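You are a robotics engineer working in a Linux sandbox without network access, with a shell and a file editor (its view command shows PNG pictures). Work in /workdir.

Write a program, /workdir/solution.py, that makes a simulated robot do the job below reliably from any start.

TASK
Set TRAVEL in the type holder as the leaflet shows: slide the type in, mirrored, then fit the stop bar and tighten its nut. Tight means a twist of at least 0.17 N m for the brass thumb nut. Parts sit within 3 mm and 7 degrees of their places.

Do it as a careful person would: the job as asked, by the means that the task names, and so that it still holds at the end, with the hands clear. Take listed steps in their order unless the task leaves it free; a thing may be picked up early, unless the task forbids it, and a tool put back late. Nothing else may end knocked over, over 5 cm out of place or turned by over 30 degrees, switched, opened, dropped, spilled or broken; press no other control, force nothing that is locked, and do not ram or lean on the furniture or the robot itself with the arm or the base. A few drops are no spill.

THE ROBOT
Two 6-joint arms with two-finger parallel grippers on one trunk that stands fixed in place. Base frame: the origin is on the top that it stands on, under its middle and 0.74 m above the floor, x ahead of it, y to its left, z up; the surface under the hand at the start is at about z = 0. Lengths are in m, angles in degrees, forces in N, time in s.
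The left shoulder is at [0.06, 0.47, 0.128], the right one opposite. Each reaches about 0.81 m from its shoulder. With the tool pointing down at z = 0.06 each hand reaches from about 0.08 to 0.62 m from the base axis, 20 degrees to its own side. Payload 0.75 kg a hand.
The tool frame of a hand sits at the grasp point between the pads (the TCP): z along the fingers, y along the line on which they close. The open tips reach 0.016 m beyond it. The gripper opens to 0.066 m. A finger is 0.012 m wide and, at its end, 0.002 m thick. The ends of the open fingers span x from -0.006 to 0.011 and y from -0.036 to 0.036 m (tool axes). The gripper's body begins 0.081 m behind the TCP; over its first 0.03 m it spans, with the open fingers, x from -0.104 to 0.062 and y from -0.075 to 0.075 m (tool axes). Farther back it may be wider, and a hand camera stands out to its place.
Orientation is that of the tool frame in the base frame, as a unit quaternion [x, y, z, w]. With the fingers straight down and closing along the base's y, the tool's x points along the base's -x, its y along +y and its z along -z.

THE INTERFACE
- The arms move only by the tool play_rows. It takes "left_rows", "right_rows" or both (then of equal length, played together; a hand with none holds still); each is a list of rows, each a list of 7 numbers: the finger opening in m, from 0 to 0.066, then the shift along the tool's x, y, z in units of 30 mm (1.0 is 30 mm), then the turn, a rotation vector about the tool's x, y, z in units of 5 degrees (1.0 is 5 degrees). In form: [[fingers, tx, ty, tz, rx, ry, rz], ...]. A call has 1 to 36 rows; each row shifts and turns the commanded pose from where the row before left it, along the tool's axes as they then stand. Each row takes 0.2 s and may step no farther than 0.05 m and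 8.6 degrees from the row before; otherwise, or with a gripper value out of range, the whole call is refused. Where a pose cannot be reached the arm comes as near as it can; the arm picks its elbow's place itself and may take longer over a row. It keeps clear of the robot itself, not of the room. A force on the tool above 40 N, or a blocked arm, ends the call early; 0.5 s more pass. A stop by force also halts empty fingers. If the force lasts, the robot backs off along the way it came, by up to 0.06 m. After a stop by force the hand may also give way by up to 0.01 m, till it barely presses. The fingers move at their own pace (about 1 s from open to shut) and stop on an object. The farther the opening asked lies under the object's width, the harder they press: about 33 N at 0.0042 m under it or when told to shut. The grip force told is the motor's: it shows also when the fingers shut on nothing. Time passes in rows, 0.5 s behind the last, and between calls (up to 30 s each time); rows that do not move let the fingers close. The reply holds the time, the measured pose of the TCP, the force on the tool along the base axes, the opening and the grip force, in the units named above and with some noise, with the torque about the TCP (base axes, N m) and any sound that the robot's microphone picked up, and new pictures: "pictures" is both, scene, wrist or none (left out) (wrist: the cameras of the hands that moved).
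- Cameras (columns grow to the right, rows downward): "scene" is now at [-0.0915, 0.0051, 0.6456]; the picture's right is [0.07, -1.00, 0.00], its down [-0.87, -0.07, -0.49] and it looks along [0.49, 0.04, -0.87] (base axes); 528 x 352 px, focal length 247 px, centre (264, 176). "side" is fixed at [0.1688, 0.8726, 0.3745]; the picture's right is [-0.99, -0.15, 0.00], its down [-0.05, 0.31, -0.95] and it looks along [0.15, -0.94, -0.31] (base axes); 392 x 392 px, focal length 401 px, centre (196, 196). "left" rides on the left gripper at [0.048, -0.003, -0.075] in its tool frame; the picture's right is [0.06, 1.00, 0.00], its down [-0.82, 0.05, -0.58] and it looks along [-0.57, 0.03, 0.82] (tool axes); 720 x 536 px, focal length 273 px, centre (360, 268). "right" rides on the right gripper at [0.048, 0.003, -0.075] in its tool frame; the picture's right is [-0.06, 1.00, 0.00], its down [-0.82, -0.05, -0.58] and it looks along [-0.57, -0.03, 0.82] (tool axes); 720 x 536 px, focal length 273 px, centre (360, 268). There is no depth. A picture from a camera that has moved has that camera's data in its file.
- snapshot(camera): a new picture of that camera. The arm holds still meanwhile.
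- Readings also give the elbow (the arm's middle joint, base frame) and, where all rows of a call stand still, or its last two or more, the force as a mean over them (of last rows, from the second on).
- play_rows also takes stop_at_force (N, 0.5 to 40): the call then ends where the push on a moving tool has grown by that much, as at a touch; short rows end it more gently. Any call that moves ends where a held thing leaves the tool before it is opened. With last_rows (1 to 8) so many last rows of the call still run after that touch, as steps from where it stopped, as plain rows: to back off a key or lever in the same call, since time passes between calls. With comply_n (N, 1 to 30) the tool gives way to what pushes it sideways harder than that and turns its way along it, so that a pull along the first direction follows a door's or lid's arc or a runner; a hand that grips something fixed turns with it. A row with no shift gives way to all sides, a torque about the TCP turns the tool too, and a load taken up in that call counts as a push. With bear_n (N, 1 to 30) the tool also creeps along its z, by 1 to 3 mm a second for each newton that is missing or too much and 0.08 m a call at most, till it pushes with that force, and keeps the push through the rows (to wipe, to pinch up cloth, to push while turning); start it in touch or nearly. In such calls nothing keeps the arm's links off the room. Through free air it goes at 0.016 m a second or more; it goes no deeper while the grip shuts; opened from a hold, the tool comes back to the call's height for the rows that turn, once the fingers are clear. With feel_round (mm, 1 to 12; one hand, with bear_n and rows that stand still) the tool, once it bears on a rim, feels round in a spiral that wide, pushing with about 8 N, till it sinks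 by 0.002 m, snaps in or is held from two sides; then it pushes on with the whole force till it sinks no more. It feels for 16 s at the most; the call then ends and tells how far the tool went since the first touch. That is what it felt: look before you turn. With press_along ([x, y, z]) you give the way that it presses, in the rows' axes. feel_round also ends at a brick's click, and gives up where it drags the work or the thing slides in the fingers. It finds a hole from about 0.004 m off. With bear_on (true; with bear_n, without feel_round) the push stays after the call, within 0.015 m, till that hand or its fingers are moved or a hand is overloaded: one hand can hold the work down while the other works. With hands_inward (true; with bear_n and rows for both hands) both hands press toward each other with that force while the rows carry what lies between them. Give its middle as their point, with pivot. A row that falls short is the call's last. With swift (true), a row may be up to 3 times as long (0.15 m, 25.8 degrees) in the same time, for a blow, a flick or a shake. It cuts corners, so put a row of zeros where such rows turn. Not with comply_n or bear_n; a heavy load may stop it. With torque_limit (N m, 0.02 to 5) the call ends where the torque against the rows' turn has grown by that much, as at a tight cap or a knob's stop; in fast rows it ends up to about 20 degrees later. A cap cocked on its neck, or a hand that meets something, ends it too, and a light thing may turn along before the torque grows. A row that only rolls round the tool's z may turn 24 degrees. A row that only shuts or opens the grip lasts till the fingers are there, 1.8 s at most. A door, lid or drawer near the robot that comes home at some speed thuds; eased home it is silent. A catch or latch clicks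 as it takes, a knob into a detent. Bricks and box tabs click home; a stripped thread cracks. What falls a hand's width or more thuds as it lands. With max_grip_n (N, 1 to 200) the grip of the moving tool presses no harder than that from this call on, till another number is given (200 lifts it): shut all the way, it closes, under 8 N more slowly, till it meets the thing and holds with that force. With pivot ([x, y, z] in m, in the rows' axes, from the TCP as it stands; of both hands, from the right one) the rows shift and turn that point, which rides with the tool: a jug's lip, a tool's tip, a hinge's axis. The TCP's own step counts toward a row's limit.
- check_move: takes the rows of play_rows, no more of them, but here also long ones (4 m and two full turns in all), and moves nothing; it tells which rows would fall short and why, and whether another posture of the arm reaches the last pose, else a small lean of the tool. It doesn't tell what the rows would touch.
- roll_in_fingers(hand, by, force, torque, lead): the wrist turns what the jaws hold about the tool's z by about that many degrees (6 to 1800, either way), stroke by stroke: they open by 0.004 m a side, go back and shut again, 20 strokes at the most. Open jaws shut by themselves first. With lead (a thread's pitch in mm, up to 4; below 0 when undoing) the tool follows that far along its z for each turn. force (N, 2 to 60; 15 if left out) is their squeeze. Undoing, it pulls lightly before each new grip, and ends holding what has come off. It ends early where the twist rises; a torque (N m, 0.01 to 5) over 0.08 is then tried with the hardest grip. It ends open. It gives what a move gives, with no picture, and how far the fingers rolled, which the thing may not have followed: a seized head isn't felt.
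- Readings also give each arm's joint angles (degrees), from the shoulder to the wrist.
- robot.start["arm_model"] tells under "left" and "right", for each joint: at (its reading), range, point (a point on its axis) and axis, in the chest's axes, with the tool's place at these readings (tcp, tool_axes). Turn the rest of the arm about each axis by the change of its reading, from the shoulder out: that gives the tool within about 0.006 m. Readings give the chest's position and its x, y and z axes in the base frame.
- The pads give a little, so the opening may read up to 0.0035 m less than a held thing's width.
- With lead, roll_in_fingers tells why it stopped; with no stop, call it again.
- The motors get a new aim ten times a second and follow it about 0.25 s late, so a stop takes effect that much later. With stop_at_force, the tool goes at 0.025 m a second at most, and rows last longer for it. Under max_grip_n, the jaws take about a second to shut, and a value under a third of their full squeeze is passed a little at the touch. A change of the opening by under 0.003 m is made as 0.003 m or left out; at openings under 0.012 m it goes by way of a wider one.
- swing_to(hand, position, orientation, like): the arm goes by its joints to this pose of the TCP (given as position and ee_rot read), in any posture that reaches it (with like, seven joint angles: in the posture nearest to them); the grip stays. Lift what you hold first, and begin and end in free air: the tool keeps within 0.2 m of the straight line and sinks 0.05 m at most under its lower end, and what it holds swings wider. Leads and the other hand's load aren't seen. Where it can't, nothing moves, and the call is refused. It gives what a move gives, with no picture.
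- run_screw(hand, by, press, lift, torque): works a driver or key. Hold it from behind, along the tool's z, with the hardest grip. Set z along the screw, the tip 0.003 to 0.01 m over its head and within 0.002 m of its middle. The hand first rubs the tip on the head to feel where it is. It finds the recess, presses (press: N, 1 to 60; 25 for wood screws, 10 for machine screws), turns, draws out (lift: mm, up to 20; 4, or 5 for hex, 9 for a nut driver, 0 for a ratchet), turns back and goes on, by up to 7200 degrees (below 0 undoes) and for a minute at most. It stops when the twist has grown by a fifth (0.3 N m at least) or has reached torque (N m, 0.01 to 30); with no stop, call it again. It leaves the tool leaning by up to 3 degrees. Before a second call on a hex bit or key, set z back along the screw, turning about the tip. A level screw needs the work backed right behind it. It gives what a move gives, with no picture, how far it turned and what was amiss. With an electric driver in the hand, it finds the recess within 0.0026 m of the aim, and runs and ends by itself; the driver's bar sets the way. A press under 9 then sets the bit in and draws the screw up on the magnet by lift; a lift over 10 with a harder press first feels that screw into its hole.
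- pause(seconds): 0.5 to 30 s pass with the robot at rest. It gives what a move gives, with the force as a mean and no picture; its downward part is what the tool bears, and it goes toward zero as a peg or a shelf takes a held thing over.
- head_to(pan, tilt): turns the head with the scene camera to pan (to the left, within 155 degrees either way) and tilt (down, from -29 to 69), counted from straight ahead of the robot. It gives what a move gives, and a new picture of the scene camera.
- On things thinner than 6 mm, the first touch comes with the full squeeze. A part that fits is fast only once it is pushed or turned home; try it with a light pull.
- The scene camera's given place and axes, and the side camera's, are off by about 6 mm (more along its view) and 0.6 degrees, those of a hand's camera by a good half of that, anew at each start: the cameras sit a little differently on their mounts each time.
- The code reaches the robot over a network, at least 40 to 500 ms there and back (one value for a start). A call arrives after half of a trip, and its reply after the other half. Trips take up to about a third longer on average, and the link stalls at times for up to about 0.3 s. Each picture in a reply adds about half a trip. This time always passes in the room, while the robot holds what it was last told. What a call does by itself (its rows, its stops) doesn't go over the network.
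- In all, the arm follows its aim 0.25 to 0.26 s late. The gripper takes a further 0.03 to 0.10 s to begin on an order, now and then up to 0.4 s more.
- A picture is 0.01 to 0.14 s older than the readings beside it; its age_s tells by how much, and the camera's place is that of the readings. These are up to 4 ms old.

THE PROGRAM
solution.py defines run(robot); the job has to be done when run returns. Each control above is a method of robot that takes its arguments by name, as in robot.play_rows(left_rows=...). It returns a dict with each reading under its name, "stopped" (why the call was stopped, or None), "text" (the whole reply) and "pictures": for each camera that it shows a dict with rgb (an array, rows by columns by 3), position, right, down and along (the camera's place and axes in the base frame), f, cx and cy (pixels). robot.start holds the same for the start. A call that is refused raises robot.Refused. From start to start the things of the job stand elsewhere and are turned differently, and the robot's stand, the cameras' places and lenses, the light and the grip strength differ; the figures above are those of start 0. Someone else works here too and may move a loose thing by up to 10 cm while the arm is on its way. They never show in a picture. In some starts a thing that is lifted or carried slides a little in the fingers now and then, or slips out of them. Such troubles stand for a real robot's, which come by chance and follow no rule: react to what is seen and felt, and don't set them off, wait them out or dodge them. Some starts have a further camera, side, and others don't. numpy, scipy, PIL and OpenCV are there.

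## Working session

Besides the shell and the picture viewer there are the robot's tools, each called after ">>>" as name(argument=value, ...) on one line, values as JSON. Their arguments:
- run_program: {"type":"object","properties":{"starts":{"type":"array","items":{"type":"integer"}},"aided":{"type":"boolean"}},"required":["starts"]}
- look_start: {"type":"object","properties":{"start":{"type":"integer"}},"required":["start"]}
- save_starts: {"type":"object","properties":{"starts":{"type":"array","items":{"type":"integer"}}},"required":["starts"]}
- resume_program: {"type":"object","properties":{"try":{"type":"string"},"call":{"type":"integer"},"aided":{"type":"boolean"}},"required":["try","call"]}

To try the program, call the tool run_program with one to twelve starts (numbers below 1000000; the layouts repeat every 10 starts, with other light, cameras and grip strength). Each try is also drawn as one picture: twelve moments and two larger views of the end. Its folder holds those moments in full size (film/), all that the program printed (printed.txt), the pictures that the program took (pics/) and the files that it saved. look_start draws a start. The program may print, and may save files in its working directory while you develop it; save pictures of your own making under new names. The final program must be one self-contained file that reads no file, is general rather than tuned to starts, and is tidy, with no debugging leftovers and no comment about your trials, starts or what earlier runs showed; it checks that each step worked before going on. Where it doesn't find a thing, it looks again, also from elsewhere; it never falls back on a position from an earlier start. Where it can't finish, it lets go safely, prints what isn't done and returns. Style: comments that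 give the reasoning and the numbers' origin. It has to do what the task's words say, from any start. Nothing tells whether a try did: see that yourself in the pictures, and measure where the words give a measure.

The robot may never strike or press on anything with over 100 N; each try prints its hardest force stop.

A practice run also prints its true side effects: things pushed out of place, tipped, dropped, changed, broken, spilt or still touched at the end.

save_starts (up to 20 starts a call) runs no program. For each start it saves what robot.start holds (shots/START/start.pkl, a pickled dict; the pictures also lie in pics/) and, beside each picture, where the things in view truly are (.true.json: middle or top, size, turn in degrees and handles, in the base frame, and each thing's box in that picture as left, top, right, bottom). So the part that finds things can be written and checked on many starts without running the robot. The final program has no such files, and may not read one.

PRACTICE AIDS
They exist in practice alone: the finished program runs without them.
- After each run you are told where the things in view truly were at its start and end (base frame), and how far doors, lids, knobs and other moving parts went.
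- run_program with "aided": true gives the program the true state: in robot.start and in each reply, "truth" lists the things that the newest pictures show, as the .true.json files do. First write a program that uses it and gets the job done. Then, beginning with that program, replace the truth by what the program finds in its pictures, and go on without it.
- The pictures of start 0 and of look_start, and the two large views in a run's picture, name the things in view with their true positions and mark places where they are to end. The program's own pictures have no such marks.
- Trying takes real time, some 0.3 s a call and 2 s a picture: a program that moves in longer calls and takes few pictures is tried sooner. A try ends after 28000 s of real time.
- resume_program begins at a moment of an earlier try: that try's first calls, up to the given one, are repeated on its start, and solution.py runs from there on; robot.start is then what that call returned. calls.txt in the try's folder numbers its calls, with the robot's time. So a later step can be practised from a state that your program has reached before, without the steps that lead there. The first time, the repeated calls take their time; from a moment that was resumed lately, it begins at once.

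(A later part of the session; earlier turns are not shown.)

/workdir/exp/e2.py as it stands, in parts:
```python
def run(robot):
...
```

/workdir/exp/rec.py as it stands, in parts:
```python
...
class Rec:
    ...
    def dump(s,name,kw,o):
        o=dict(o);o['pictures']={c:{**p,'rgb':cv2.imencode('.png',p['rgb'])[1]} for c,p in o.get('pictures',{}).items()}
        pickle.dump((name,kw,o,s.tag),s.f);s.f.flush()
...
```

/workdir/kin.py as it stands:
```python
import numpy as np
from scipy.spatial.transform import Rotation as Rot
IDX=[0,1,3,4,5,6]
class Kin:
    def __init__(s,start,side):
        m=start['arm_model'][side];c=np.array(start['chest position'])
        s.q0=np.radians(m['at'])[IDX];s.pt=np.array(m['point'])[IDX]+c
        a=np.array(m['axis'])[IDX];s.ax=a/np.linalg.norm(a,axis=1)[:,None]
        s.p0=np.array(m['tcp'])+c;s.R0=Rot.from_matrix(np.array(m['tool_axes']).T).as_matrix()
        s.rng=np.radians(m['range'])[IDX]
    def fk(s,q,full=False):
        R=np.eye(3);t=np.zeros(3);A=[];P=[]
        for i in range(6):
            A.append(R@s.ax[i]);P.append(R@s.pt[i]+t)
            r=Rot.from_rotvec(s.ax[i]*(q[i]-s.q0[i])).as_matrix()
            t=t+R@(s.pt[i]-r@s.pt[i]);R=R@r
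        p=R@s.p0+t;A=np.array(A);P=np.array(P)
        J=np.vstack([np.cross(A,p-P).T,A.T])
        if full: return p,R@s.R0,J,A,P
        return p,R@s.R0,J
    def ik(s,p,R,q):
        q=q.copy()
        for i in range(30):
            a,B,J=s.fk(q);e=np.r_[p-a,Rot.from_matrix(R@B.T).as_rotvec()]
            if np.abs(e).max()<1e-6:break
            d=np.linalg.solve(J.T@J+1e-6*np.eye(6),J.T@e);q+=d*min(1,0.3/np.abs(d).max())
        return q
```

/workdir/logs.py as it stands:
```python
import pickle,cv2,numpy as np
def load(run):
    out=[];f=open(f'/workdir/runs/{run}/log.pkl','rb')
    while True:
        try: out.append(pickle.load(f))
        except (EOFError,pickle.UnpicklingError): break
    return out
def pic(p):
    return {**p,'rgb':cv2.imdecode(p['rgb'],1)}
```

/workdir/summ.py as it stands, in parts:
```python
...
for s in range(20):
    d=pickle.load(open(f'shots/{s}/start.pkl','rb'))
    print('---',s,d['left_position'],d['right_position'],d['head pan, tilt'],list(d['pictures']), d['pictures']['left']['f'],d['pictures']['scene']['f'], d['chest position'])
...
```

View /workdir/v/a.png

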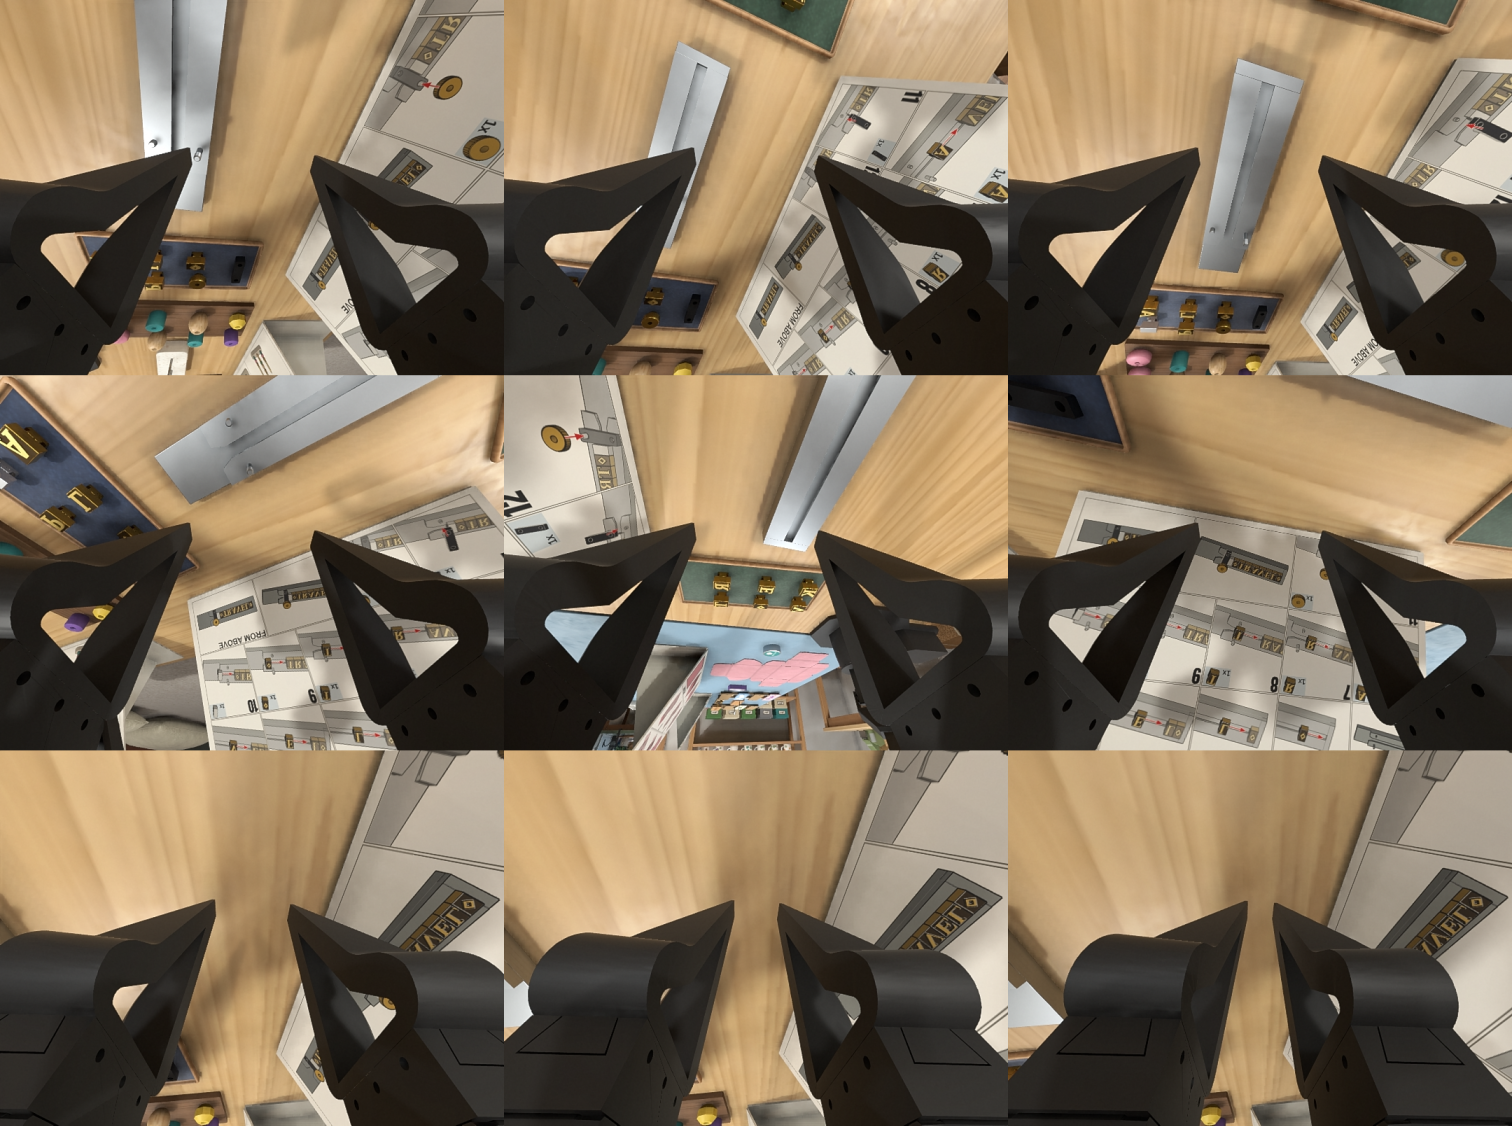

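```bash
cd /workdir; cat > hf.py <<'E'
import numpy as np, cv2
from scipy.spatial.transform import Rotation as Rot
from scipy.ndimage import map_coordinates
def rot(v): return Rot.from_rotvec(v).as_matrix()
def T(R,p):
    M=np.eye(4);M[:3,:3]=R;M[:3,3]=p;return M
def ap(M,P): return P@M[:3,:3].T+M[:3,3]
def campose(p): return T(Rot.from_matrix(np.array([p['right'],p['down'],p['along']]).T).as_matrix(),p['position'])
F=272.9;C=np.array([359.5,267.5])
def proj(P): return P[...,:2]/np.maximum(P[...,2:],1e-3)*F+C
NAMES=['z0','z1','yr','a0','yf','a1','yc','hw']
M0=np.array([13.4,21,-67,10.2,-55,5.2,111.4,27])/1000
def segs(m):
    z0,z1,yr,a0,yf,a1,yc,hw=m;S=[]
    S.append(((-hw,-.121,z0),(hw,-.121,z0),1))
    S.append(((hw,.121,z1),(-hw,.121,z1),1))
    S.append(((hw,-.121,z0),(hw,yr-.006,z0),1));S.append(((-hw,yr-.006,z0),(-hw,-.121,z0),1))
    S.append(((hw,yr,z1),(hw,.121,z1),1));S.append(((-hw,.121,z1),(-hw,yr,z1),1))
    for s in(-1,1):
        S.append(((s*hw,yr,z1),(s*a0,yr,z1),0));S.append(((s*a0,yr,z1),(s*a1,yf,z1),0));S.append(((s*a1,yf,z1),(s*a1,yc,z1),0))
    S.append(((a1,yc,z1),(-a1,yc,z1),0))
    return S
NS=[max(4,int(np.linalg.norm(np.subtract(a,b))/0.003)) for a,b,k in segs(M0)]
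def samples(m):
    P=[];D=[];K=[]
    for (a,b,k),n in zip(segs(m),NS):
        a=np.array(a);b=np.array(b);t=(np.arange(n)+.5)/n*.9+.05
        P.append(a+t[:,None]*(b-a));D+=[(b-a)/np.linalg.norm(b-a)]*n;K+=[k]*n
    return np.vstack(P),np.array(D),np.array(K)
class Shot:
    def __init__(s,p,w):
        s.rgb=p['rgb'];f=cv2.GaussianBlur(p['rgb'].astype(np.float32),(0,0),0.7)
        s.lum=np.log(f.mean(2)+8);s.warm=(f[...,0]-f[...,2])/(f[...,0]+f[...,2]+16);s.T=campose(p)
        m=np.zeros(s.lum.shape,np.uint8);h=w/2*2830
        for sg in(-1,1):
            u=367+sg*h
            cv2.fillPoly(m,[np.int32([(u-sg*22,195),(u+sg*15,195),(u+sg*170,235),(u+sg*800,235),(u+sg*800,600),(u+sg*h*1.2-sg*20,600),(u-sg*22,245)])],1)
        s.mask=m
    def free(s,uv):
        ok=(uv[...,0]>3)&(uv[...,0]<716)&(uv[...,1]>3)&(uv[...,1]<532)
        i=np.clip(uv,0,[719,535]).astype(int)
        return ok&(s.mask[i[...,1],i[...,0]]==0)
def samp(im,uv): return map_coordinates(im,[uv[...,1],uv[...,0]],order=1,mode='nearest')
def coarse(sh,M):
    P,D,K=samples(M0);P=P[K==1];D=D[K==1];N=np.c_[D[:,1],-D[:,0],0*D[:,0]]
    best=(-1e9,None);g=np.arange(-.04,.041,.002)
    sf=np.stack(np.meshgrid(g,g,[0]),-1).reshape(-1,1,3)
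    for a in np.radians(np.arange(-8,8.1,1)):
        R=rot([0,0,a]);ui=proj(ap(M,(P-N*.003)@R.T+sf));uo=proj(ap(M,(P+N*.003)@R.T+sf))
        ok=sh.free(ui)&sh.free(uo)
        gi=lambda u:sh.warm[np.clip(u[...,1],0,535).astype(int),np.clip(u[...,0],0,719).astype(int)]
        sc=(np.clip(gi(uo)-gi(ui),-.1,.15)*ok-0.05*ok).sum(1);i=sc.argmax()
        if sc[i]>best[0]:best=(sc[i],M@T(R,sf[i,0]))
    return best[1]
def measure(sh,M,rng,m=M0,inner=True):
    P,D,K=samples(m);N=np.c_[D[:,1],-D[:,0],0*D[:,0]]
    u=proj(ap(M,P));t=proj(ap(M,P+D*1e-4))-u;t/=np.linalg.norm(t,axis=1)[:,None]
    n=np.c_[t[:,1],-t[:,0]];n*=np.sign(((proj(ap(M,P+N*1e-4))-u)*n).sum(1))[:,None]
    o=np.arange(-rng-1,rng+1.1,.5)
    uv=u[:,None,None]+o[None,:,None,None]*n[:,None,None]+np.array([-2,0,2])[None,None,:,None]*t[:,None,None]
    gw=np.gradient(samp(sh.warm,uv).mean(2),axis=1)*2;gl=np.gradient(samp(sh.lum,uv).mean(2),axis=1)*2
    sc=np.where(K[:,None]==1,gw,np.abs(gl)*.5)
    i=sc[:,2:-2].argmax(1)+2;r=np.arange(len(i));a,b,c=sc[r,i-1],sc[r,i],sc[r,i+1]
    d=o[i]+.5*np.clip(.5*(a-c)/np.minimum(a-2*b+c,-1e-9),-1,1)
    ok=sh.free(u)&(b>np.where(K==1,.02,.012))&(ap(M,P)[:,2]>.02)&(inner|(K==1))
    return ok,u+d[:,None]*n,n
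def step(M,x): return M@T(rot(x[:3]),x[3:])
def refine(sh,M,m=M0):
    P=samples(m)[0];Mp=M.copy()
    for rng in(10,6,3,2,2):
        ok,q,n=measure(sh,M,rng,m,rng<4)
        for it in range(3):
            f=lambda x:((proj(ap(step(M,x),P[ok]))-q[ok])*n[ok]).sum(1)
            r=f(np.zeros(6));J=np.array([(f(e*1e-5)-r)/1e-5 for e in np.eye(6)]).T
            w=1/(1+(r/(rng/4))**2);H=J.T@(J*w[:,None])
            M=step(M,-np.linalg.solve(H+np.diag([400]*3+[1e4]*3),J.T@(w*r)))
    return M,ok,q,n,r,H
E
cat > an2.py <<'E'
from logs import *
from hf import *
import pickle
np.set_printoptions(precision=2,suppress=True,linewidth=200)
H0=T(np.eye(3),[.33,.132,0]);out=[]
for run,last in(('004_start0',122),('004_start14',200),):
  L=load(run)
  for i,(n,kw,o,tag) in enumerate(L[:last]):
    for c,p in o['pictures'].items():
        if c not in('left','right'):continue
        sh=Shot(pic(p),o[c+'_width']);M=np.linalg.inv(sh.T)@H0
        if sh.free(proj(ap(M,samples(M0)[0]))).mean()<.3:continue
        M=coarse(sh,M);M,ok,q,nn,r,H=refine(sh,M)
        Tt=H0@np.linalg.inv(M);sd=np.sqrt(np.diag(np.linalg.inv(H+1e-6*np.eye(6))))
        print(run[4:],i,c,ok.sum(),'%.2f'%np.median(np.abs(r)),Rot.from_matrix(Tt[:3,:3]@sh.T[:3,:3].T).as_rotvec(degrees=True),(Tt[:3,3]-sh.T[:3,3])*1000,'sd',np.degrees(sd[:3]),'j7',o[c+'_joint angles'][6])
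        out.append((run,i,c,M,ok,q,nn,sd))
pickle.dump(out,open('an2.pkl','wb'))
E
time python3 an2.py
```

```text
start0 0 left 307 0.27 [-0.25 -0.97 -3.06] [ -0.82  17.63 -20.16] sd [0.55 1.11 0.15] j7 36.5
start0 2 left 129 0.15 [ 1.49 -0.81 -3.85] [ 3.3   1.95 -1.18] sd [0.34 0.74 0.11] j7 -32.9
start0 11 left 122 0.19 [ 1.76 -1.31 -3.75] [ 1.67  0.74 -0.82] sd [0.32 0.73 0.11] j7 -34.4
start0 25 left 145 0.20 [ 1.41 -1.81 -4.  ] [ 1.2   1.63 -1.28] sd [0.27 0.62 0.1 ] j7 -32.2
start0 39 left 145 0.23 [ 1.63 -1.04 -3.97] [ 2.87  1.06 -1.03] sd [0.28 0.62 0.09] j7 -34.1
start0 53 left 119 0.17 [ 1.45 -1.05 -3.81] [ 2.63  1.69 -0.76] sd [0.3  0.73 0.12] j7 -32.8
start0 67 left 132 0.18 [ 1.49 -1.42 -3.86] [ 1.58  1.38 -0.93] sd [0.3  0.72 0.1 ] j7 -33.2
start0 81 left 127 0.21 [ 1.57 -1.16 -3.89] [ 2.59  1.18 -0.82] sd [0.25 0.63 0.1 ] j7 -33.2
start0 89 left 103 0.18 [ 1.94 -1.96 -4.15] [ 1.58  0.15 -2.21] sd [0.24 0.54 0.13] j7 -28.9
start0 90 left 195 0.18 [ 2.24 -0.12 -3.15] [ 2.89 -1.12 -1.68] sd [0.48 1.05 0.06] j7 -25.2
start0 91 left 259 0.17 [ 1.56 -1.28 -4.3 ] [ 2.96  1.23 -1.82] sd [0.19 0.49 0.06] j7 -32.9
start0 92 left 206 0.15 [ 0.77 -3.09 -4.37] [-1.63  5.8  -5.35] sd [0.38 0.76 0.22] j7 20.9
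start0 93 left 149 0.05 [ 3.14  1.26 -4.39] [ 6.82 -2.12 -3.7 ] sd [0.68 1.38 0.16] j7 -2.6
start0 94 left 214 0.12 [ 1.59 -0.45 -3.55] [ 0.27  4.49 -3.64] sd [0.29 0.74 0.09] j7 141.8
start0 95 left 246 0.17 [ 1.87 -1.14 -4.37] [-0.9   3.05 -5.76] sd [0.2  0.69 0.05] j7 133.4
start0 96 left 215 0.18 [ 1.51 -0.84 -4.78] [ 2.92  5.72 -2.13] sd [0.24 0.21 0.12] j7 70.2
start0 97 left 131 0.10 [ 2.98 -5.17 -3.46] [ -6.58  -1.11 -10.39] sd [0.75 1.3  0.28] j7 57.7
start0 98 left 143 0.12 [ 1.54 -1.09 -4.33] [ 3.53  0.41 -1.38] sd [0.37 0.74 0.09] j7 -46.9
start0 99 left 127 0.16 [ 1.8  -1.45 -3.38] [ 1.9   2.08 -2.03] sd [0.41 0.95 0.14] j7 -44.6
start0 100 left 287 0.18 [ 2.04 -1.29 -4.16] [ 3.15  1.86 -2.96] sd [0.15 0.68 0.05] j7 -43.1
start0 101 left 234 0.46 [ 2.78  0.13 -3.66] [ 5.09  0.41 -1.3 ] sd [0.23 0.56 0.06] j7 54.8
start0 102 left 304 0.23 [ 1.58  0.39 -3.71] [ 6.03  6.16 -1.51] sd [0.25 0.43 0.05] j7 43.8
start0 103 left 106 0.18 [ 1.72  2.09 -2.04] [ 2.41  9.46 -8.59] sd [0.65 1.26 0.18] j7 -18.3
start0 104 left 155 0.09 [ 3.42  0.25 -3.99] [  6.27 -13.31  -1.43] sd [0.75 4.12 0.58] j7 1.6
start0 105 left 193 0.15 [ 1.79 -1.93 -4.31] [ 1.9  -0.12 -2.62] sd [0.34 0.67 0.07] j7 -49.5
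start0 106 left 228 0.11 [ 1.21 -2.11 -5.04] [ 2.13  6.92 -4.29] sd [0.32 0.37 0.23] j7 26.4
start0 107 left 159 0.11 [ 1.24  0.36 -4.42] [ 3.52 -9.26 -1.41] sd [0.52 0.72 0.15] j7 148.6
start0 108 left 154 0.17 [ 1.88 -0.32 -4.06] [ 2.65  2.21 -2.94] sd [0.44 0.82 0.07] j7 175.1
start0 109 left 123 0.15 [ 1.5  -0.38 -3.91] [ 0.93 -0.37 -2.21] sd [0.26 0.6  0.1 ] j7 175.1
start0 110 left 116 0.12 [ 1.52 -0.28 -3.9 ] [ 1.04 -1.46 -2.22] sd [0.27 0.62 0.12] j7 175.1
start0 111 left 141 0.12 [ 0.73  4.27 -1.83] [  0.93  22.2  -17.16] sd [0.53 0.98 0.5 ] j7 127.8
start0 112 left 142 0.20 [ 1.8   1.06 -3.12] [-0.68  4.09 -4.85] sd [0.37 0.42 0.32] j7 77.3
start0 113 left 104 0.08 [ 2.51  4.62 -3.69] [ -3.45  -5.91 -23.  ] sd [1.24 1.34 1.54] j7 152.6
start0 114 left 199 0.12 [ 2.22  0.79 -3.62] [ 3.56 -0.05 -0.77] sd [0.15 0.33 0.06] j7 80.3
start0 115 left 240 0.17 [ 0.79  2.57 -2.11] [ 0.33 10.79 -8.97] sd [0.28 0.43 0.31] j7 175.0
start0 116 left 128 0.09 [ 2.45 -1.9  -4.05] [-0.35  0.58 -5.13] sd [1.03 2.02 0.49] j7 12.7
start0 117 left 185 0.11 [ 1.79  0.15 -4.14] [ 3.99  3.24 -0.16] sd [0.44 0.33 0.17] j7 58.6
start0 118 left 101 0.08 [ 1.91  2.26 -2.75] [ 1.75  1.01 -2.69] sd [1.67 4.36 0.23] j7 3.8
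start0 119 left 162 0.14 [0.51 3.27 0.35] [ -2.73  32.92 -13.35] sd [0.75 0.85 1.37] j7 -171.7
start0 120 left 155 0.13 [0.69 3.1  0.08] [ -2.68  31.32 -12.65] sd [0.79 0.85 1.43] j7 -174.8
start14 0 right 319 0.30 [1.68 1.42 1.71] [ 8.27 -4.89 -9.63] sd [0.24 1.   0.06] j7 56.2
start14 0 left 96 0.12 [ 4.45 -1.12 -3.24] [-4.6  -8.29  0.13] sd [3.2  1.63 0.17] j7 6.6
start14 2 left 144 0.14 [ 2.5  -3.47 -4.29] [-3.82 -6.42 -0.03] sd [0.6  1.09 0.13] j7 -27.6
start14 11 left 114 0.10 [ 3.34 -2.68 -4.5 ] [-1.38 23.72 -0.68] sd [ 0.83 14.49  0.61] j7 -28.5
start14 25 left 138 0.17 [ 1.92 -3.08 -4.14] [-1.9  -4.67 -0.06] sd [0.56 1.18 0.11] j7 -25.8
start14 39 left 148 0.15 [ 2.46 -3.49 -4.28] [-3.04 -6.87  0.65] sd [0.62 1.16 0.11] j7 -27.7
start14 53 left 112 0.09 [ 3.05 -2.05 -4.36] [ 0.43 16.85 -1.57] sd [ 1.12 12.93  0.34] j7 -26.7
start14 67 left 143 0.16 [ 2.3  -3.2  -4.12] [-2.57 -6.12 -0.16] sd [0.66 1.23 0.13] j7 -26.7
start14 81 left 118 0.08 [ 3.09 -3.34 -4.49] [-2.87 30.99  0.57] sd [0.79 1.24 0.22] j7 -26.7
start14 89 left 97 0.07 [ 3.16 -4.01 -4.63] [-4.16 38.92  0.82] sd [0.71 3.91 0.84] j7 -21.6
start14 90 left 118 0.09 [ 1.56  0.69 -3.67] [ 9.47 -0.57 -4.76] sd [1.64 2.12 0.4 ] j7 -19.3
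start14 91 left 294 0.15 [ 1.09 -3.59 -4.75] [-2.06  0.13 -0.79] sd [0.18 0.69 0.06] j7 -25.1
start14 92 left 217 0.22 [ 0.68 -4.58 -4.2 ] [-10.12   1.61  -4.04] sd [0.41 0.81 0.13] j7 27.6
start14 93 left 213 0.11 [ 1.98 -2.29 -4.25] [-2.98  1.32 -4.27] sd [0.15 0.87 0.05] j7 3.3
start14 94 left 183 0.10 [ 0.58 -1.71 -3.67] [-3.61 -3.56 -3.98] sd [0.65 0.99 0.31] j7 147.8
start14 95 left 204 0.11 [ 1.29 -2.09 -4.39] [-3.86 -5.62 -3.79] sd [0.48 1.05 0.13] j7 140.6
start14 96 left 241 0.16 [ 0.86 -2.38 -5.19] [-6.58 -0.2  -0.35] sd [0.29 0.4  0.11] j7 78.6
start14 98 left 195 0.17 [ 1.53 -3.82 -4.42] [-1.91 -2.56  0.64] sd [0.3  0.74 0.06] j7 -39.4
start14 99 left 127 0.05 [ 3.31 -1.21 -4.16] [  4.73 -14.02  -3.47] sd [0.94 1.86 0.28] j7 -38.4
start14 100 left 208 0.18 [ 1.95 -4.36 -4.6 ] [-3.66 -0.61 -0.59] sd [0.21 0.87 0.07] j7 -34.4
start14 102 left 155 0.15 [ 0.48 -5.57 -4.47] [-16.33   5.45  -5.43] sd [0.62 1.12 0.14] j7 50.5
start14 103 left 136 0.11 [ 0.62 -1.91 -1.9 ] [-4.83  0.59 -2.27] sd [0.59 0.86 0.22] j7 -16.0
start14 104 left 197 0.07 [ 3.17 -1.62 -4.72] [ 0.43 -3.02  0.67] sd [0.44 0.91 0.05] j7 6.3
start14 105 left 211 0.08 [ 2.09 -4.41 -4.39] [-3.06 -3.16  0.84] sd [0.33 0.8  0.06] j7 -44.0
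start14 106 left 177 0.14 [ 0.72 -4.53 -5.21] [-8.17  2.52 -3.59] sd [0.68 1.04 0.21] j7 31.2
start14 107 left 129 0.12 [ 0.44 -2.61 -4.9 ] [-5.44 -6.4   0.03] sd [0.88 0.8  0.13] j7 152.6
start14 108 left 148 0.13 [ 0.7  -2.12 -4.68] [-2.24 -7.77 -0.15] sd [0.65 0.86 0.16] j7 175.1
start14 109 left 205 0.13 [ 0.03 -2.22 -3.9 ] [-3.29 -4.51 -1.37] sd [0.28 0.5  0.17] j7 175.3
start14 110 left 204 0.14 [ 0.08 -2.4  -3.91] [-3.52 -4.91 -1.07] sd [0.28 0.51 0.17] j7 175.3
start14 111 left 140 0.08 [ 1.3   4.01 -3.22] [ -9.26 -44.95 -33.27] sd [0.86 1.35 1.1 ] j7 127.5
start14 113 left 102 0.08 [ 3.03  5.02 -5.65] [-12.38 -25.5  -41.45] sd [ 2.2  17.77  2.71] j7 151.6
start14 114 left 158 0.13 [ 1.12 -1.67 -4.54] [-6.71 -3.52 -1.71] sd [0.4  0.52 0.11] j7 80.1
start14 115 left 192 0.18 [ 0.96  0.61 -3.41] [ -4.9   -2.36 -15.39] sd [0.57 0.93 0.65] j7 175.2
start14 117 left 221 0.13 [ 1.54 -0.96 -4.76] [-2.47 -2.83  0.12] sd [0.32 0.71 0.08] j7 57.9
start14 118 left 87 0.24 [ 0.12 25.4  -3.48] [  5.77 -11.97 -77.07] sd [ 18.14 103.97  20.13] j7 4.5
start14 119 left 99 0.26 [ 0.69  0.83 -1.69] [ -7.2    8.54 -14.35] sd [1.17 1.62 1.94] j7 -171.7
start14 120 left 87 0.18 [ 1.1   0.08 -2.33] [ -7.42   3.99 -11.35] sd [1.21 1.54 1.96] j7 -175.1
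start14 139 right 291 0.17 [-0.14 -2.12  2.31] [ 0.19  3.4  -4.33] sd [0.13 0.51 0.07] j7 -54.1
start14 140 right 241 0.37 [-0.48 -2.88  2.23] [-2.15  3.17 -2.7 ] sd [0.15 0.44 0.09] j7 -46.9
start14 141 right 250 0.25 [ 0.   -2.64  2.42] [-1.67  3.33 -4.12] sd [0.16 0.4  0.07] j7 -41.7
start14 142 right 287 0.22 [-0.14 -0.9   2.64] [ 1.83  1.74 -3.81] sd [0.15 0.65 0.08] j7 -31.4
start14 143 right 284 0.21 [-0.19 -2.1   2.38] [ 0.04  2.62 -3.65] sd [0.12 0.49 0.06] j7 -46.7
start14 144 right 287 0.22 [-0.03 -1.77  2.46] [ 0.63  2.51 -3.96] sd [0.12 0.54 0.07] j7 -46.8
start14 146 right 198 0.17 [ 0.26 -1.4   2.52] [ 0.06 -0.02 -7.26] sd [0.21 1.02 0.09] j7 -26.2
start14 148 right 239 0.25 [ 0.03 -1.78  2.92] [ 0.47  1.95 -2.97] sd [0.11 0.53 0.07] j7 -15.3
start14 149 right 307 0.33 [ 0.32 -1.3   2.33] [ 0.53  4.75 -8.03] sd [0.16 0.54 0.08] j7 -59.7
start14 150 right 297 0.23 [ 0.34 -1.36  2.55] [ 1.1   2.78 -5.83] sd [0.1  0.47 0.06] j7 -46.6
start14 151 right 298 0.23 [ 0.33 -1.46  2.37] [-0.18  3.54 -7.97] sd [0.13 0.53 0.08] j7 -44.2
start14 152 right 265 0.23 [-0.06 -1.65  2.5 ] [ 0.12  4.14 -6.76] sd [0.18 0.72 0.08] j7 -40.5
start14 153 right 223 0.25 [-0.07 -1.82  2.51] [-0.07  4.93 -6.96] sd [0.24 0.86 0.08] j7 -40.3
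real	0m52.720s
user	0m48.671s
sys	0m4.219s
```

```bash
cd /workdir; cat > an3.py <<'E'
from logs import *
from hf import *
from kin import *
import pickle,sys
from scipy.optimize import least_squares
np.set_printoptions(precision=2,suppress=True,linewidth=200)
H0=T(np.eye(3),[.33,.132,0])
A=pickle.load(open('an2.pkl','rb'))
sets=[]
for run,side in(('004_start0','left'),('004_start14','left'),('004_start14','right')):
    L=load(run);K=Kin(L[0][2],side)
    Xs=[np.linalg.inv(T(Rot.from_quat(o[side+'_ee_rot']).as_matrix(),o[side+'_position']))@campose(o['pictures'][side]) for n,k,o,t in L if side in o['pictures']]
    X=T(Rot.from_matrix([x[:3,:3] for x in Xs]).mean().as_matrix(),np.mean([x[:3,3] for x in Xs],0))
    print(side,X[:3,3]*1000,np.std([x[:3,3] for x in Xs],0)*1000,Rot.from_matrix(X[:3,:3]).as_rotvec()*1000)
    V=[]
    for r,i,c,M,ok,q,nn,sd in A:
        if r!=run or c!=side or i==0:continue
        o=L[i][2];sh=Shot(pic(o['pictures'][c]),o[c+'_width']);Tt=sh.T@np.linalg.inv(X)
        qq=K.ik(Tt[:3,3],Tt[:3,:3],np.radians(o[c+'_joint angles'])[IDX])
        qp=np.radians(L[i-1][2][c+'_joint angles'])[IDX]
        p,R,J,Ax,P=K.fk(qq,True)
        # lever arms for gravity
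        g=np.array([0,0,-1.]);cm=(P[5]+p)/2
        tau=np.array([np.cross(cm-P[j],g)@Ax[j] for j in range(6)])
        V.append(dict(i=i,sh=sh,q=qq,tau=tau,dirn=np.tanh((qq-qp)/.01),M=M,meas=(ok,q,nn),good=np.degrees(sd[:3]).max()<1.2))
    sets.append((K,X,V))
pickle.dump(sets,open('an3.pkl','wb'))
E
python3 an3.py; cat > an4.py <<'E'
from hf import *
from kin import *
import pickle,sys
from scipy.optimize import least_squares
np.set_printoptions(precision=2,suppress=True,linewidth=200)
H0=T(np.eye(3),[.33,.132,0]);sets=pickle.load(open('an3.pkl','rb'))
NP=27
sig=np.r_[[.05]*6,[.007]*3,[.004]*3,[.03]*6,[.005]*6,.01,.01,.002]
def pose(K,X,v,x):
    p,R,J=K.fk(v['q']+x[:6]+x[12:18]*v['tau']+x[18:24]*v['dirn'])
    return np.linalg.inv(T(R,p+x[24:27])@T(rot(x[6:9]),x[9:12])@X)@H0
m=M0.copy();xs=[np.zeros(NP) for s in sets]
for it in range(4):
    for k,(K,X,V) in enumerate(sets):
        P=samples(m)[0]
        def res(x):
            r=[x/sig*3]
            for v in V:
                if it==0 and not v['good']:continue
                ok,q,n=v['meas'];r.append(((proj(ap(pose(K,X,v,x),P[ok]))-q[ok])*n[ok]).sum(1))
            return np.concatenate(r)
        s=least_squares(res,xs[k],loss='soft_l1',x_scale=sig,max_nfev=15);x=xs[k]=s.x
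        print(it,k,'med',np.median(np.abs(s.fun)).round(2),'off',np.degrees(x[:6]),'mount',np.degrees(x[6:9]),x[9:12]*1000,'sag',np.degrees(x[12:18]),'back',np.degrees(x[18:24]),x[24:]*1000)
        for v in V:
            M=pose(K,X,v,x);v['meas']=measure(v['sh'],M,[8,5,3,3][it],m,it>1);v['M']=M
    def res(mm):
        P=samples(mm)[0];r=[]
        for K,X,V in sets:
            for v in V:
                ok,q,n=v['meas'];r.append(((proj(ap(v['M'],P[ok]))-q[ok])*n[ok]).sum(1))
        return np.concatenate(r)
    if it>1: m=least_squares(res,m,loss='soft_l1',x_scale=.001).x;print(dict(zip(NAMES,(m*1000).round(2).tolist())))
for K,X,V in sets:
    print([ (v['i'],round(float(np.median(np.abs(((proj(ap(v['M'],samples(m)[0]))-v['meas'][1])*v['meas'][2]).sum(1)[v['meas'][0]]))),1)) for v in V])
E
time python3 an4.py
```

```text
left [ 47.9   -2.88 -75.11] [0.33 0.29 0.17] [-490.25 -461.62 1459.66]
left [ 48.08  -2.82 -75.05] [0.4  0.25 0.18] [-490.28 -462.07 1460.66]
right [ 47.86   3.1  -74.14] [0.22 0.2  0.11] [-467.26 -498.53 1574.89]
0 0 med 0.39 off [ 0.64  0.02 -0.88 -2.26  2.05 -2.8 ] mount [-0.05 -0.08  0.02] [ 0.35 -2.16  1.97] sag [ 0.   -0.1   0.37  0.04  0.54  0.  ] back [-0.02 -0.01 -0.01 -0.01 -0.01 -0.  ] [ 2.93 -1.97 -4.14]
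0 1 med 0.37 off [ 1.24 -0.75 -0.5  -3.43 -0.89 -2.23] mount [0.   0.19 0.02] [ 3.02 -0.15  0.05] sag [ 0.    1.66  1.5   5.1  -0.19  0.  ] back [-0.01 -0.02 -0.02 -0.01 -0.02 -0.02] [-3.63 -2.2  -0.66]
0 2 med 0.35 off [ 0.63 -0.54 -0.11 -2.01 -0.82 -1.47] mount [-0.1  -0.13 -0.02] [ 3.34 -1.35  2.84] sag [-0.    0.38  0.33 -1.61  0.54  0.  ] back [-0.01 -0.   -0.01 -0.02  0.03 -0.02] [-4.73  2.91 -2.15]
1 0 med 0.42 off [ 0.67 -0.28 -1.13 -2.44  2.53 -2.75] mount [-0.05 -0.05  0.02] [ 0.17 -2.13  0.45] sag [ 0.    0.15 -0.03  1.13 -0.37  0.  ] back [-0.01 -0.    0.    0.01 -0.01 -0.03] [ 2.23 -1.99 -9.12]
1 1 med 0.38 off [ 1.16  0.1  -0.93 -3.38 -0.8  -2.29] mount [-0.19  0.1   0.02] [ 3.1  -0.39 -2.12] sag [ 0.    0.37  1.96  0.58 -2.35 -0.  ] back [-0.03 -0.   -0.03 -0.02 -0.04  0.  ] [-4.56 -1.81 -2.14]
1 2 med 0.29 off [ 0.65 -0.4   0.   -1.88 -0.64 -1.57] mount [ 0.08 -0.07 -0.02] [ 2.79 -0.66  2.23] sag [-0.    0.25  0.1  -0.05  0.27  0.  ] back [-0.01  0.01 -0.   -0.01  0.02 -0.03] [-3.05  2.94 -1.47]
2 0 med 0.42 off [ 0.67 -0.22 -1.13 -2.43  2.46 -2.75] mount [-0.06 -0.06  0.02] [ 0.19 -2.14  0.64] sag [-0.    0.08  0.11  1.16 -0.33  0.  ] back [-0.01 -0.    0.    0.01 -0.01 -0.02] [ 2.25 -1.98 -8.46]
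2 1 med 0.39 off [ 1.17  0.1  -0.94 -3.38 -0.8  -2.29] mount [-0.19  0.1   0.02] [ 3.11 -0.39 -2.17] sag [ 0.    0.37  2.    0.49 -2.47 -0.  ] back [-0.03 -0.   -0.03 -0.02 -0.03  0.  ] [-4.55 -1.8  -2.19]
2 2 med 0.29 off [ 0.65 -0.54  0.02 -1.88 -0.66 -1.57] mount [ 0.08 -0.06 -0.02] [ 2.9  -0.7   2.37] sag [ 0.    0.32  0.14 -0.12  0.3   0.  ] back [-0.01  0.01 -0.   -0.01  0.02 -0.03] [-3.22  2.96 -2.14]
{'z0': 13.08, 'z1': 21.1, 'yr': -66.97, 'a0': 9.84, 'yf': -54.78, 'a1': 5.28, 'yc': 110.62, 'hw': 27.11}
3 0 med 0.32 off [ 0.67  0.12 -0.94 -2.37  1.98 -2.73] mount [-0.04 -0.03  0.02] [ 0.22 -2.16  1.22] sag [-0.   -0.15  0.66  1.5  -0.4   0.  ] back [-0.01 -0.01 -0.    0.01 -0.01 -0.  ] [ 2.73 -1.94 -4.03]
3 1 med 0.34 off [ 1.17  0.13 -0.63 -3.41 -0.92 -2.29] mount [-0.2   0.29  0.02] [ 2.91 -0.44 -2.61] sag [-0.    0.51  1.2   1.14 -1.59 -0.  ] back [-0.02 -0.01 -0.02 -0.01 -0.03  0.02] [-4.46 -2.02 -0.94]
3 2 med 0.33 off [ 0.69 -0.6  -0.04 -1.96 -0.86 -1.45] mount [-0.11 -0.05 -0.02] [ 3.6  -1.07  3.75] sag [-0.    0.35  0.37 -1.03  0.44  0.  ] back [-0.    0.01 -0.   -0.01  0.02 -0.01] [-3.67  2.11 -1.25]
{'z0': 12.86, 'z1': 21.09, 'yr': -66.94, 'a0': 9.9, 'yf': -54.68, 'a1': 5.29, 'yc': 110.73, 'hw': 27.2}
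[(2, 0.4), (11, 0.2), (25, 0.2), (39, 0.2), (53, 0.2), (67, 0.3), (81, 0.2), (89, 0.3), (90, 0.4), (91, 0.2), (92, 0.2), (93, 0.4), (94, 0.2), (95, 0.2), (96, 0.3), (97, 0.3), (98, 0.3), (99, 0.2), (100, 0.3), (101, 0.4), (102, 0.4), (103, 3.5), (104, 0.5), (105, 0.2), (106, 0.4), (107, 0.1), (108, 0.3), (109, 0.2), (110, 0.2), (111, 0.5), (112, 0.4), (113, 0.2), (114, 0.3), (115, 0.5), (116, 0.3), (117, 0.2), (118, 0.4), (119, 0.4), (120, 0.5)]
[(2, 0.6), (11, 0.3), (25, 0.3), (39, 0.2), (53, 0.2), (67, 0.2), (81, 0.1), (89, 0.2), (90, 0.4), (91, 0.3), (92, 0.4), (93, 0.2), (94, 0.2), (95, 0.4), (96, 0.5), (98, 0.4), (99, 0.2), (100, 0.2), (102, 0.3), (103, 0.2), (104, 0.5), (105, 0.1), (106, 0.4), (107, 0.1), (108, 0.3), (109, 0.4), (110, 0.3), (111, 0.3), (113, 0.3), (114, 0.5), (115, 0.3), (117, 0.3), (118, 0.4), (119, 0.5), (120, 0.6)]
[(139, 0.2), (140, 0.4), (141, 0.3), (142, 0.3), (143, 0.2), (144, 0.3), (146, 0.3), (148, 0.4), (149, 0.4), (150, 0.3), (151, 0.3), (152, 0.4), (153, 0.3)]
real	0m11.448s
user	0m18.004s
sys	0m0.230s
```

```bash
cd /workdir; python3 -c "
from logs import *
L=load('004_start14');L0=load('004_start0')
def g(L,i,c,box):
    im=pic(L[i][2]['pictures'][c])['rgb'][box[1]:box[3],box[0]:box[2],::-1]
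    im=(255*(im/255.)**.55).astype(np.uint8)
    return cv2.resize(im,None,fx=5,fy=5,interpolation=cv2.INTER_CUBIC)
b=(220,195,520,285)
cv2.imwrite('v/a.png',np.vstack([g(L,129,'left',b),g(L,132,'left',b),g(L,157,'right',b)]))
"
```

```text
Traceback (most recent call last):
  File "<string>", line 9, in <module>
    cv2.imwrite('v/a.png',np.vstack([g(L,129,'left',b),g(L,132,'left',b),g(L,157,'right',b)]))
                                     ~^^^^^^^^^^^^^^^^
  File "<string>", line 5, in g
    im=pic(L[i][2]['pictures'][c])['rgb'][box[1]:box[3],box[0]:box[2],::-1]
           ~~~~~~~~~~~~~~~~~~~^^^
KeyError: 'left'
```

View /workdir/v/a.png

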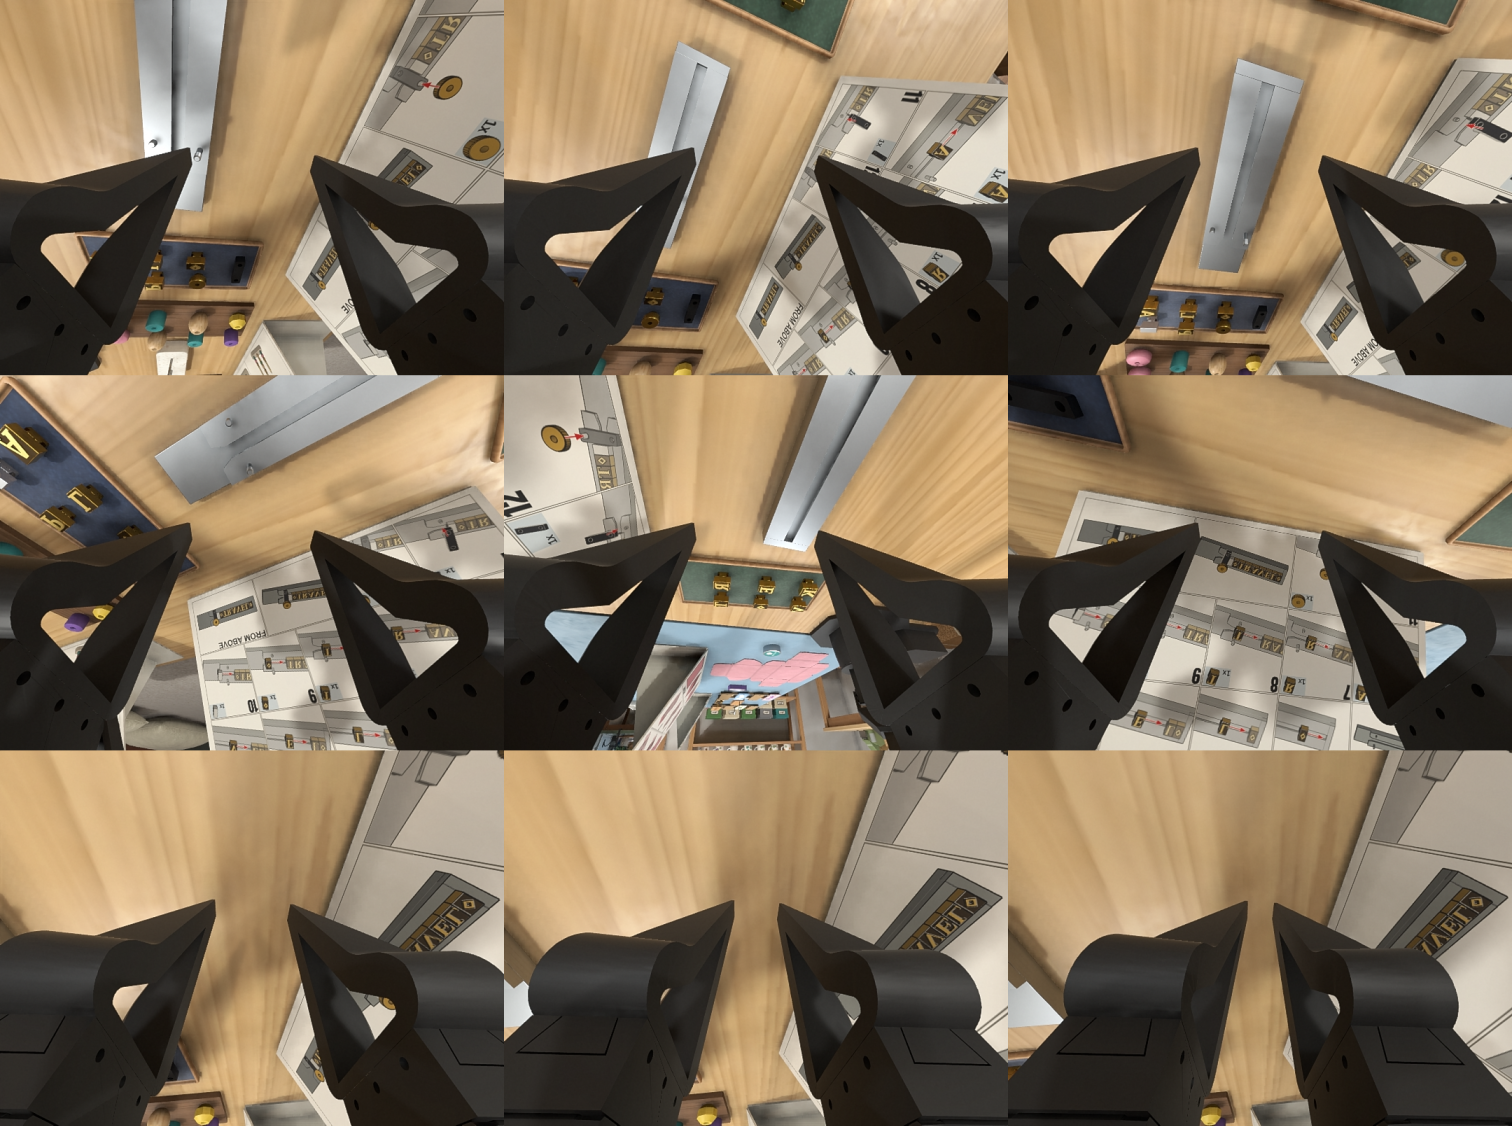

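```bash
cd /workdir; python3 -c "
from logs import *
L=load('004_start14');L0=load('004_start0')
def g(L,i,c,box):
    im=pic(L[i][2]['pictures'][c])['rgb'][box[1]:box[3],box[0]:box[2],::-1]
    im=(255*(im/255.)**.55).astype(np.uint8)
    return cv2.resize(im,None,fx=4,fy=4,interpolation=cv2.INTER_CUBIC)
b=(220,195,520,275)
cv2.imwrite('v/a.png',np.vstack([g(L,128,'left',b),g(L,132,'left',b),g(L,157,'right',b)]))
"
```

```text
(no output)
```

View /workdir/v/a.png

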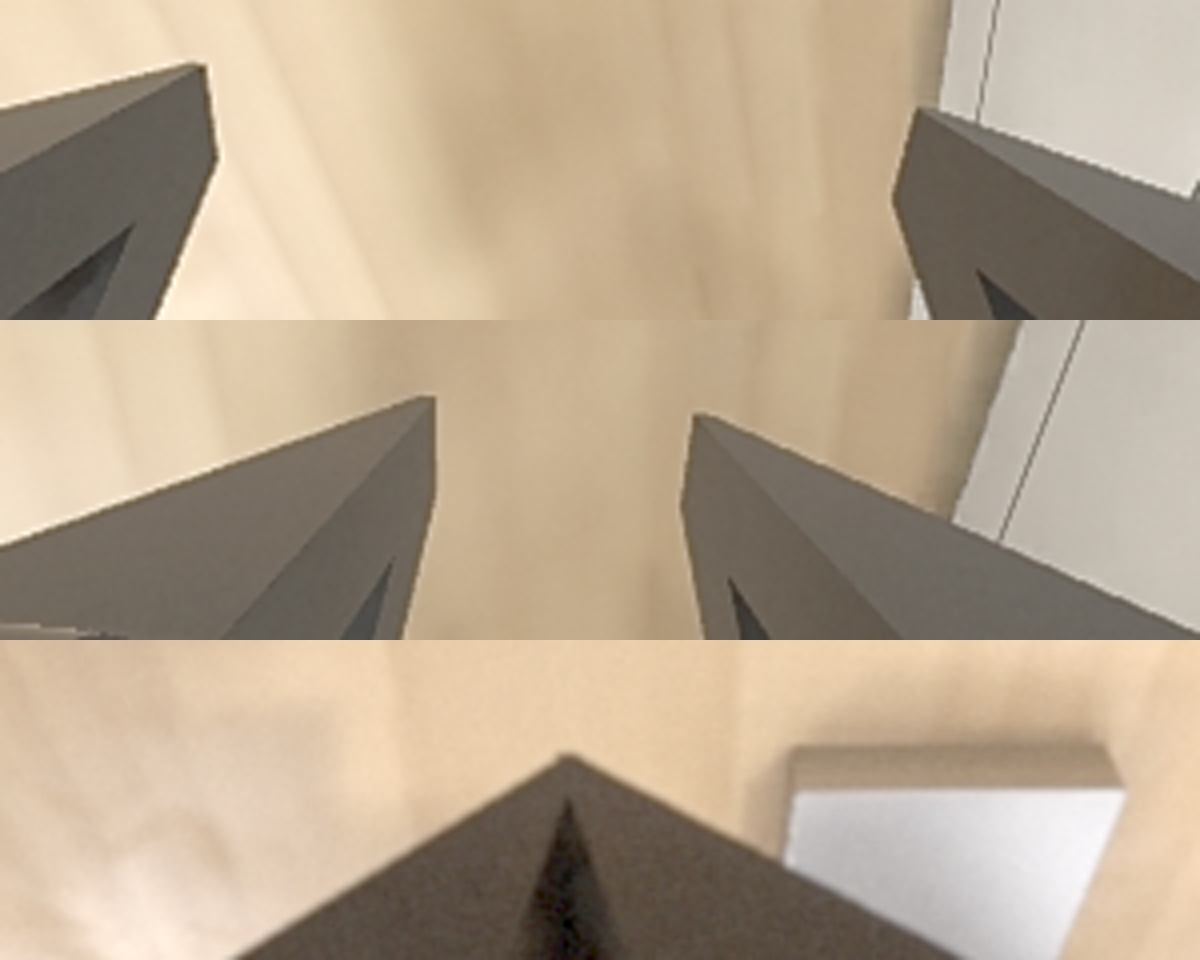

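```bash
cd /workdir; cat > an5.py <<'E'
from hf import *
import pickle
np.set_printoptions(precision=2,suppress=True,linewidth=200)
def edge(lum,a,b,rng):
    a=np.array(a,float);b=np.array(b,float)
    for r in (rng,2):
        t=(b-a)/np.linalg.norm(b-a);n=np.array([t[1],-t[0]])
        u=a+np.linspace(0,1,20)[:,None]*(b-a);o=np.arange(-r,r+.1,.25)
        g=np.abs(np.gradient(samp(lum,u[:,None]+o[None,:,None]*n),axis=1));
        i=g.argmax(1);w=g*(np.abs(np.arange(len(o))-i[:,None])<5);d=(w*o).sum(1)/w.sum(1)
        s=np.linspace(0,1,20);c=np.polyfit(s,d,1);k=np.abs(np.polyval(c,s)-d);m=k<np.percentile(k,75);c=np.polyfit(s[m],d[m],1)
        a,b=a+n*c[1],b+n*(c[0]+c[1])
    return np.cross(np.r_[a,1],np.r_[b,1])
def X2(l,m): c=np.cross(l,m);return c[:2]/c[2]
out={}
for side in('left','right'):
  Xs=[];Cs=[]
  for s in range(20):
    d=pickle.load(open(f'shots/{s}/start.pkl','rb'));p=d['pictures'][side]
    X=np.linalg.inv(T(Rot.from_quat(d[side+'_ee_rot']).as_matrix(),d[side+'_position']))@campose(p)
    lum=cv2.GaussianBlur(p['rgb'].astype(np.float32).mean(2),(0,0),.6);lum=np.minimum(lum,110)
    m=(lambda u,v:(u,v)) if side=='left' else (lambda u,v:(719-u,v))
    cs=[]
    for E in ([(262,213),(200,228),(272,216),(274,231),(270,245),(250,290)],[(458,224),(520,243),(448,226),(444,240),(447,254),(462,298)] if 0 else [(465,222),(525,242),(457,225),(454,239),(456,253),(472,298)]):
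        l=[edge(lum,m(*E[i]),m(*E[i+1]),9) for i in(0,2,4)]
        cs+=[m(*X2(l[0],l[1])),m(*X2(l[1],l[2]))]
    print(side,s,X[:3,3]*1000,Rot.from_matrix(X[:3,:3]).as_rotvec(degrees=True),np.ravel(cs).round(1))
    Cs.append(np.ravel(cs))
  print(np.median(Cs,0),np.std(Cs,0))
E
python3 an5.py
```

```text
left 0 [ 48.2   -3.09 -74.78] [-28.12 -26.5   83.56] [272.  208.  275.6 233.9 459.4 218.1 452.5 242.2]
left 1 [ 48.71  -3.3  -74.96] [-28.05 -26.48  83.68] [271.1 208.  274.8 233.2 448.2 218.9 447.6 222.1]
left 2 [ 48.5   -2.79 -74.96] [-28.13 -26.38  83.54] [263.8 208.7 267.8 234.  460.8 226.2 449.3 238.9]/workdir/an5.py:10: RuntimeWarning: invalid value encountered in divide
  i=g.argmax(1);w=g*(np.abs(np.arange(len(o))-i[:,None])<5);d=(w*o).sum(1)/w.sum(1)
Traceback (most recent call last):
  File "/workdir/an5.py", line 25, in <module>
    l=[edge(lum,m(*E[i]),m(*E[i+1]),9) for i in(0,2,4)]
       ~~~~^^^^^^^^^^^^^^^^^^^^^^^^^^^
  File "/workdir/an5.py", line 11, in edge
    s=np.linspace(0,1,20);c=np.polyfit(s,d,1);k=np.abs(np.polyval(c,s)-d);m=k<np.percentile(k,75);c=np.polyfit(s[m],d[m],1)
                                                                                                    ~~~~~~~~~~^^^^^^^^^^^^^
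TypeError: expected non-empty vector for x
```

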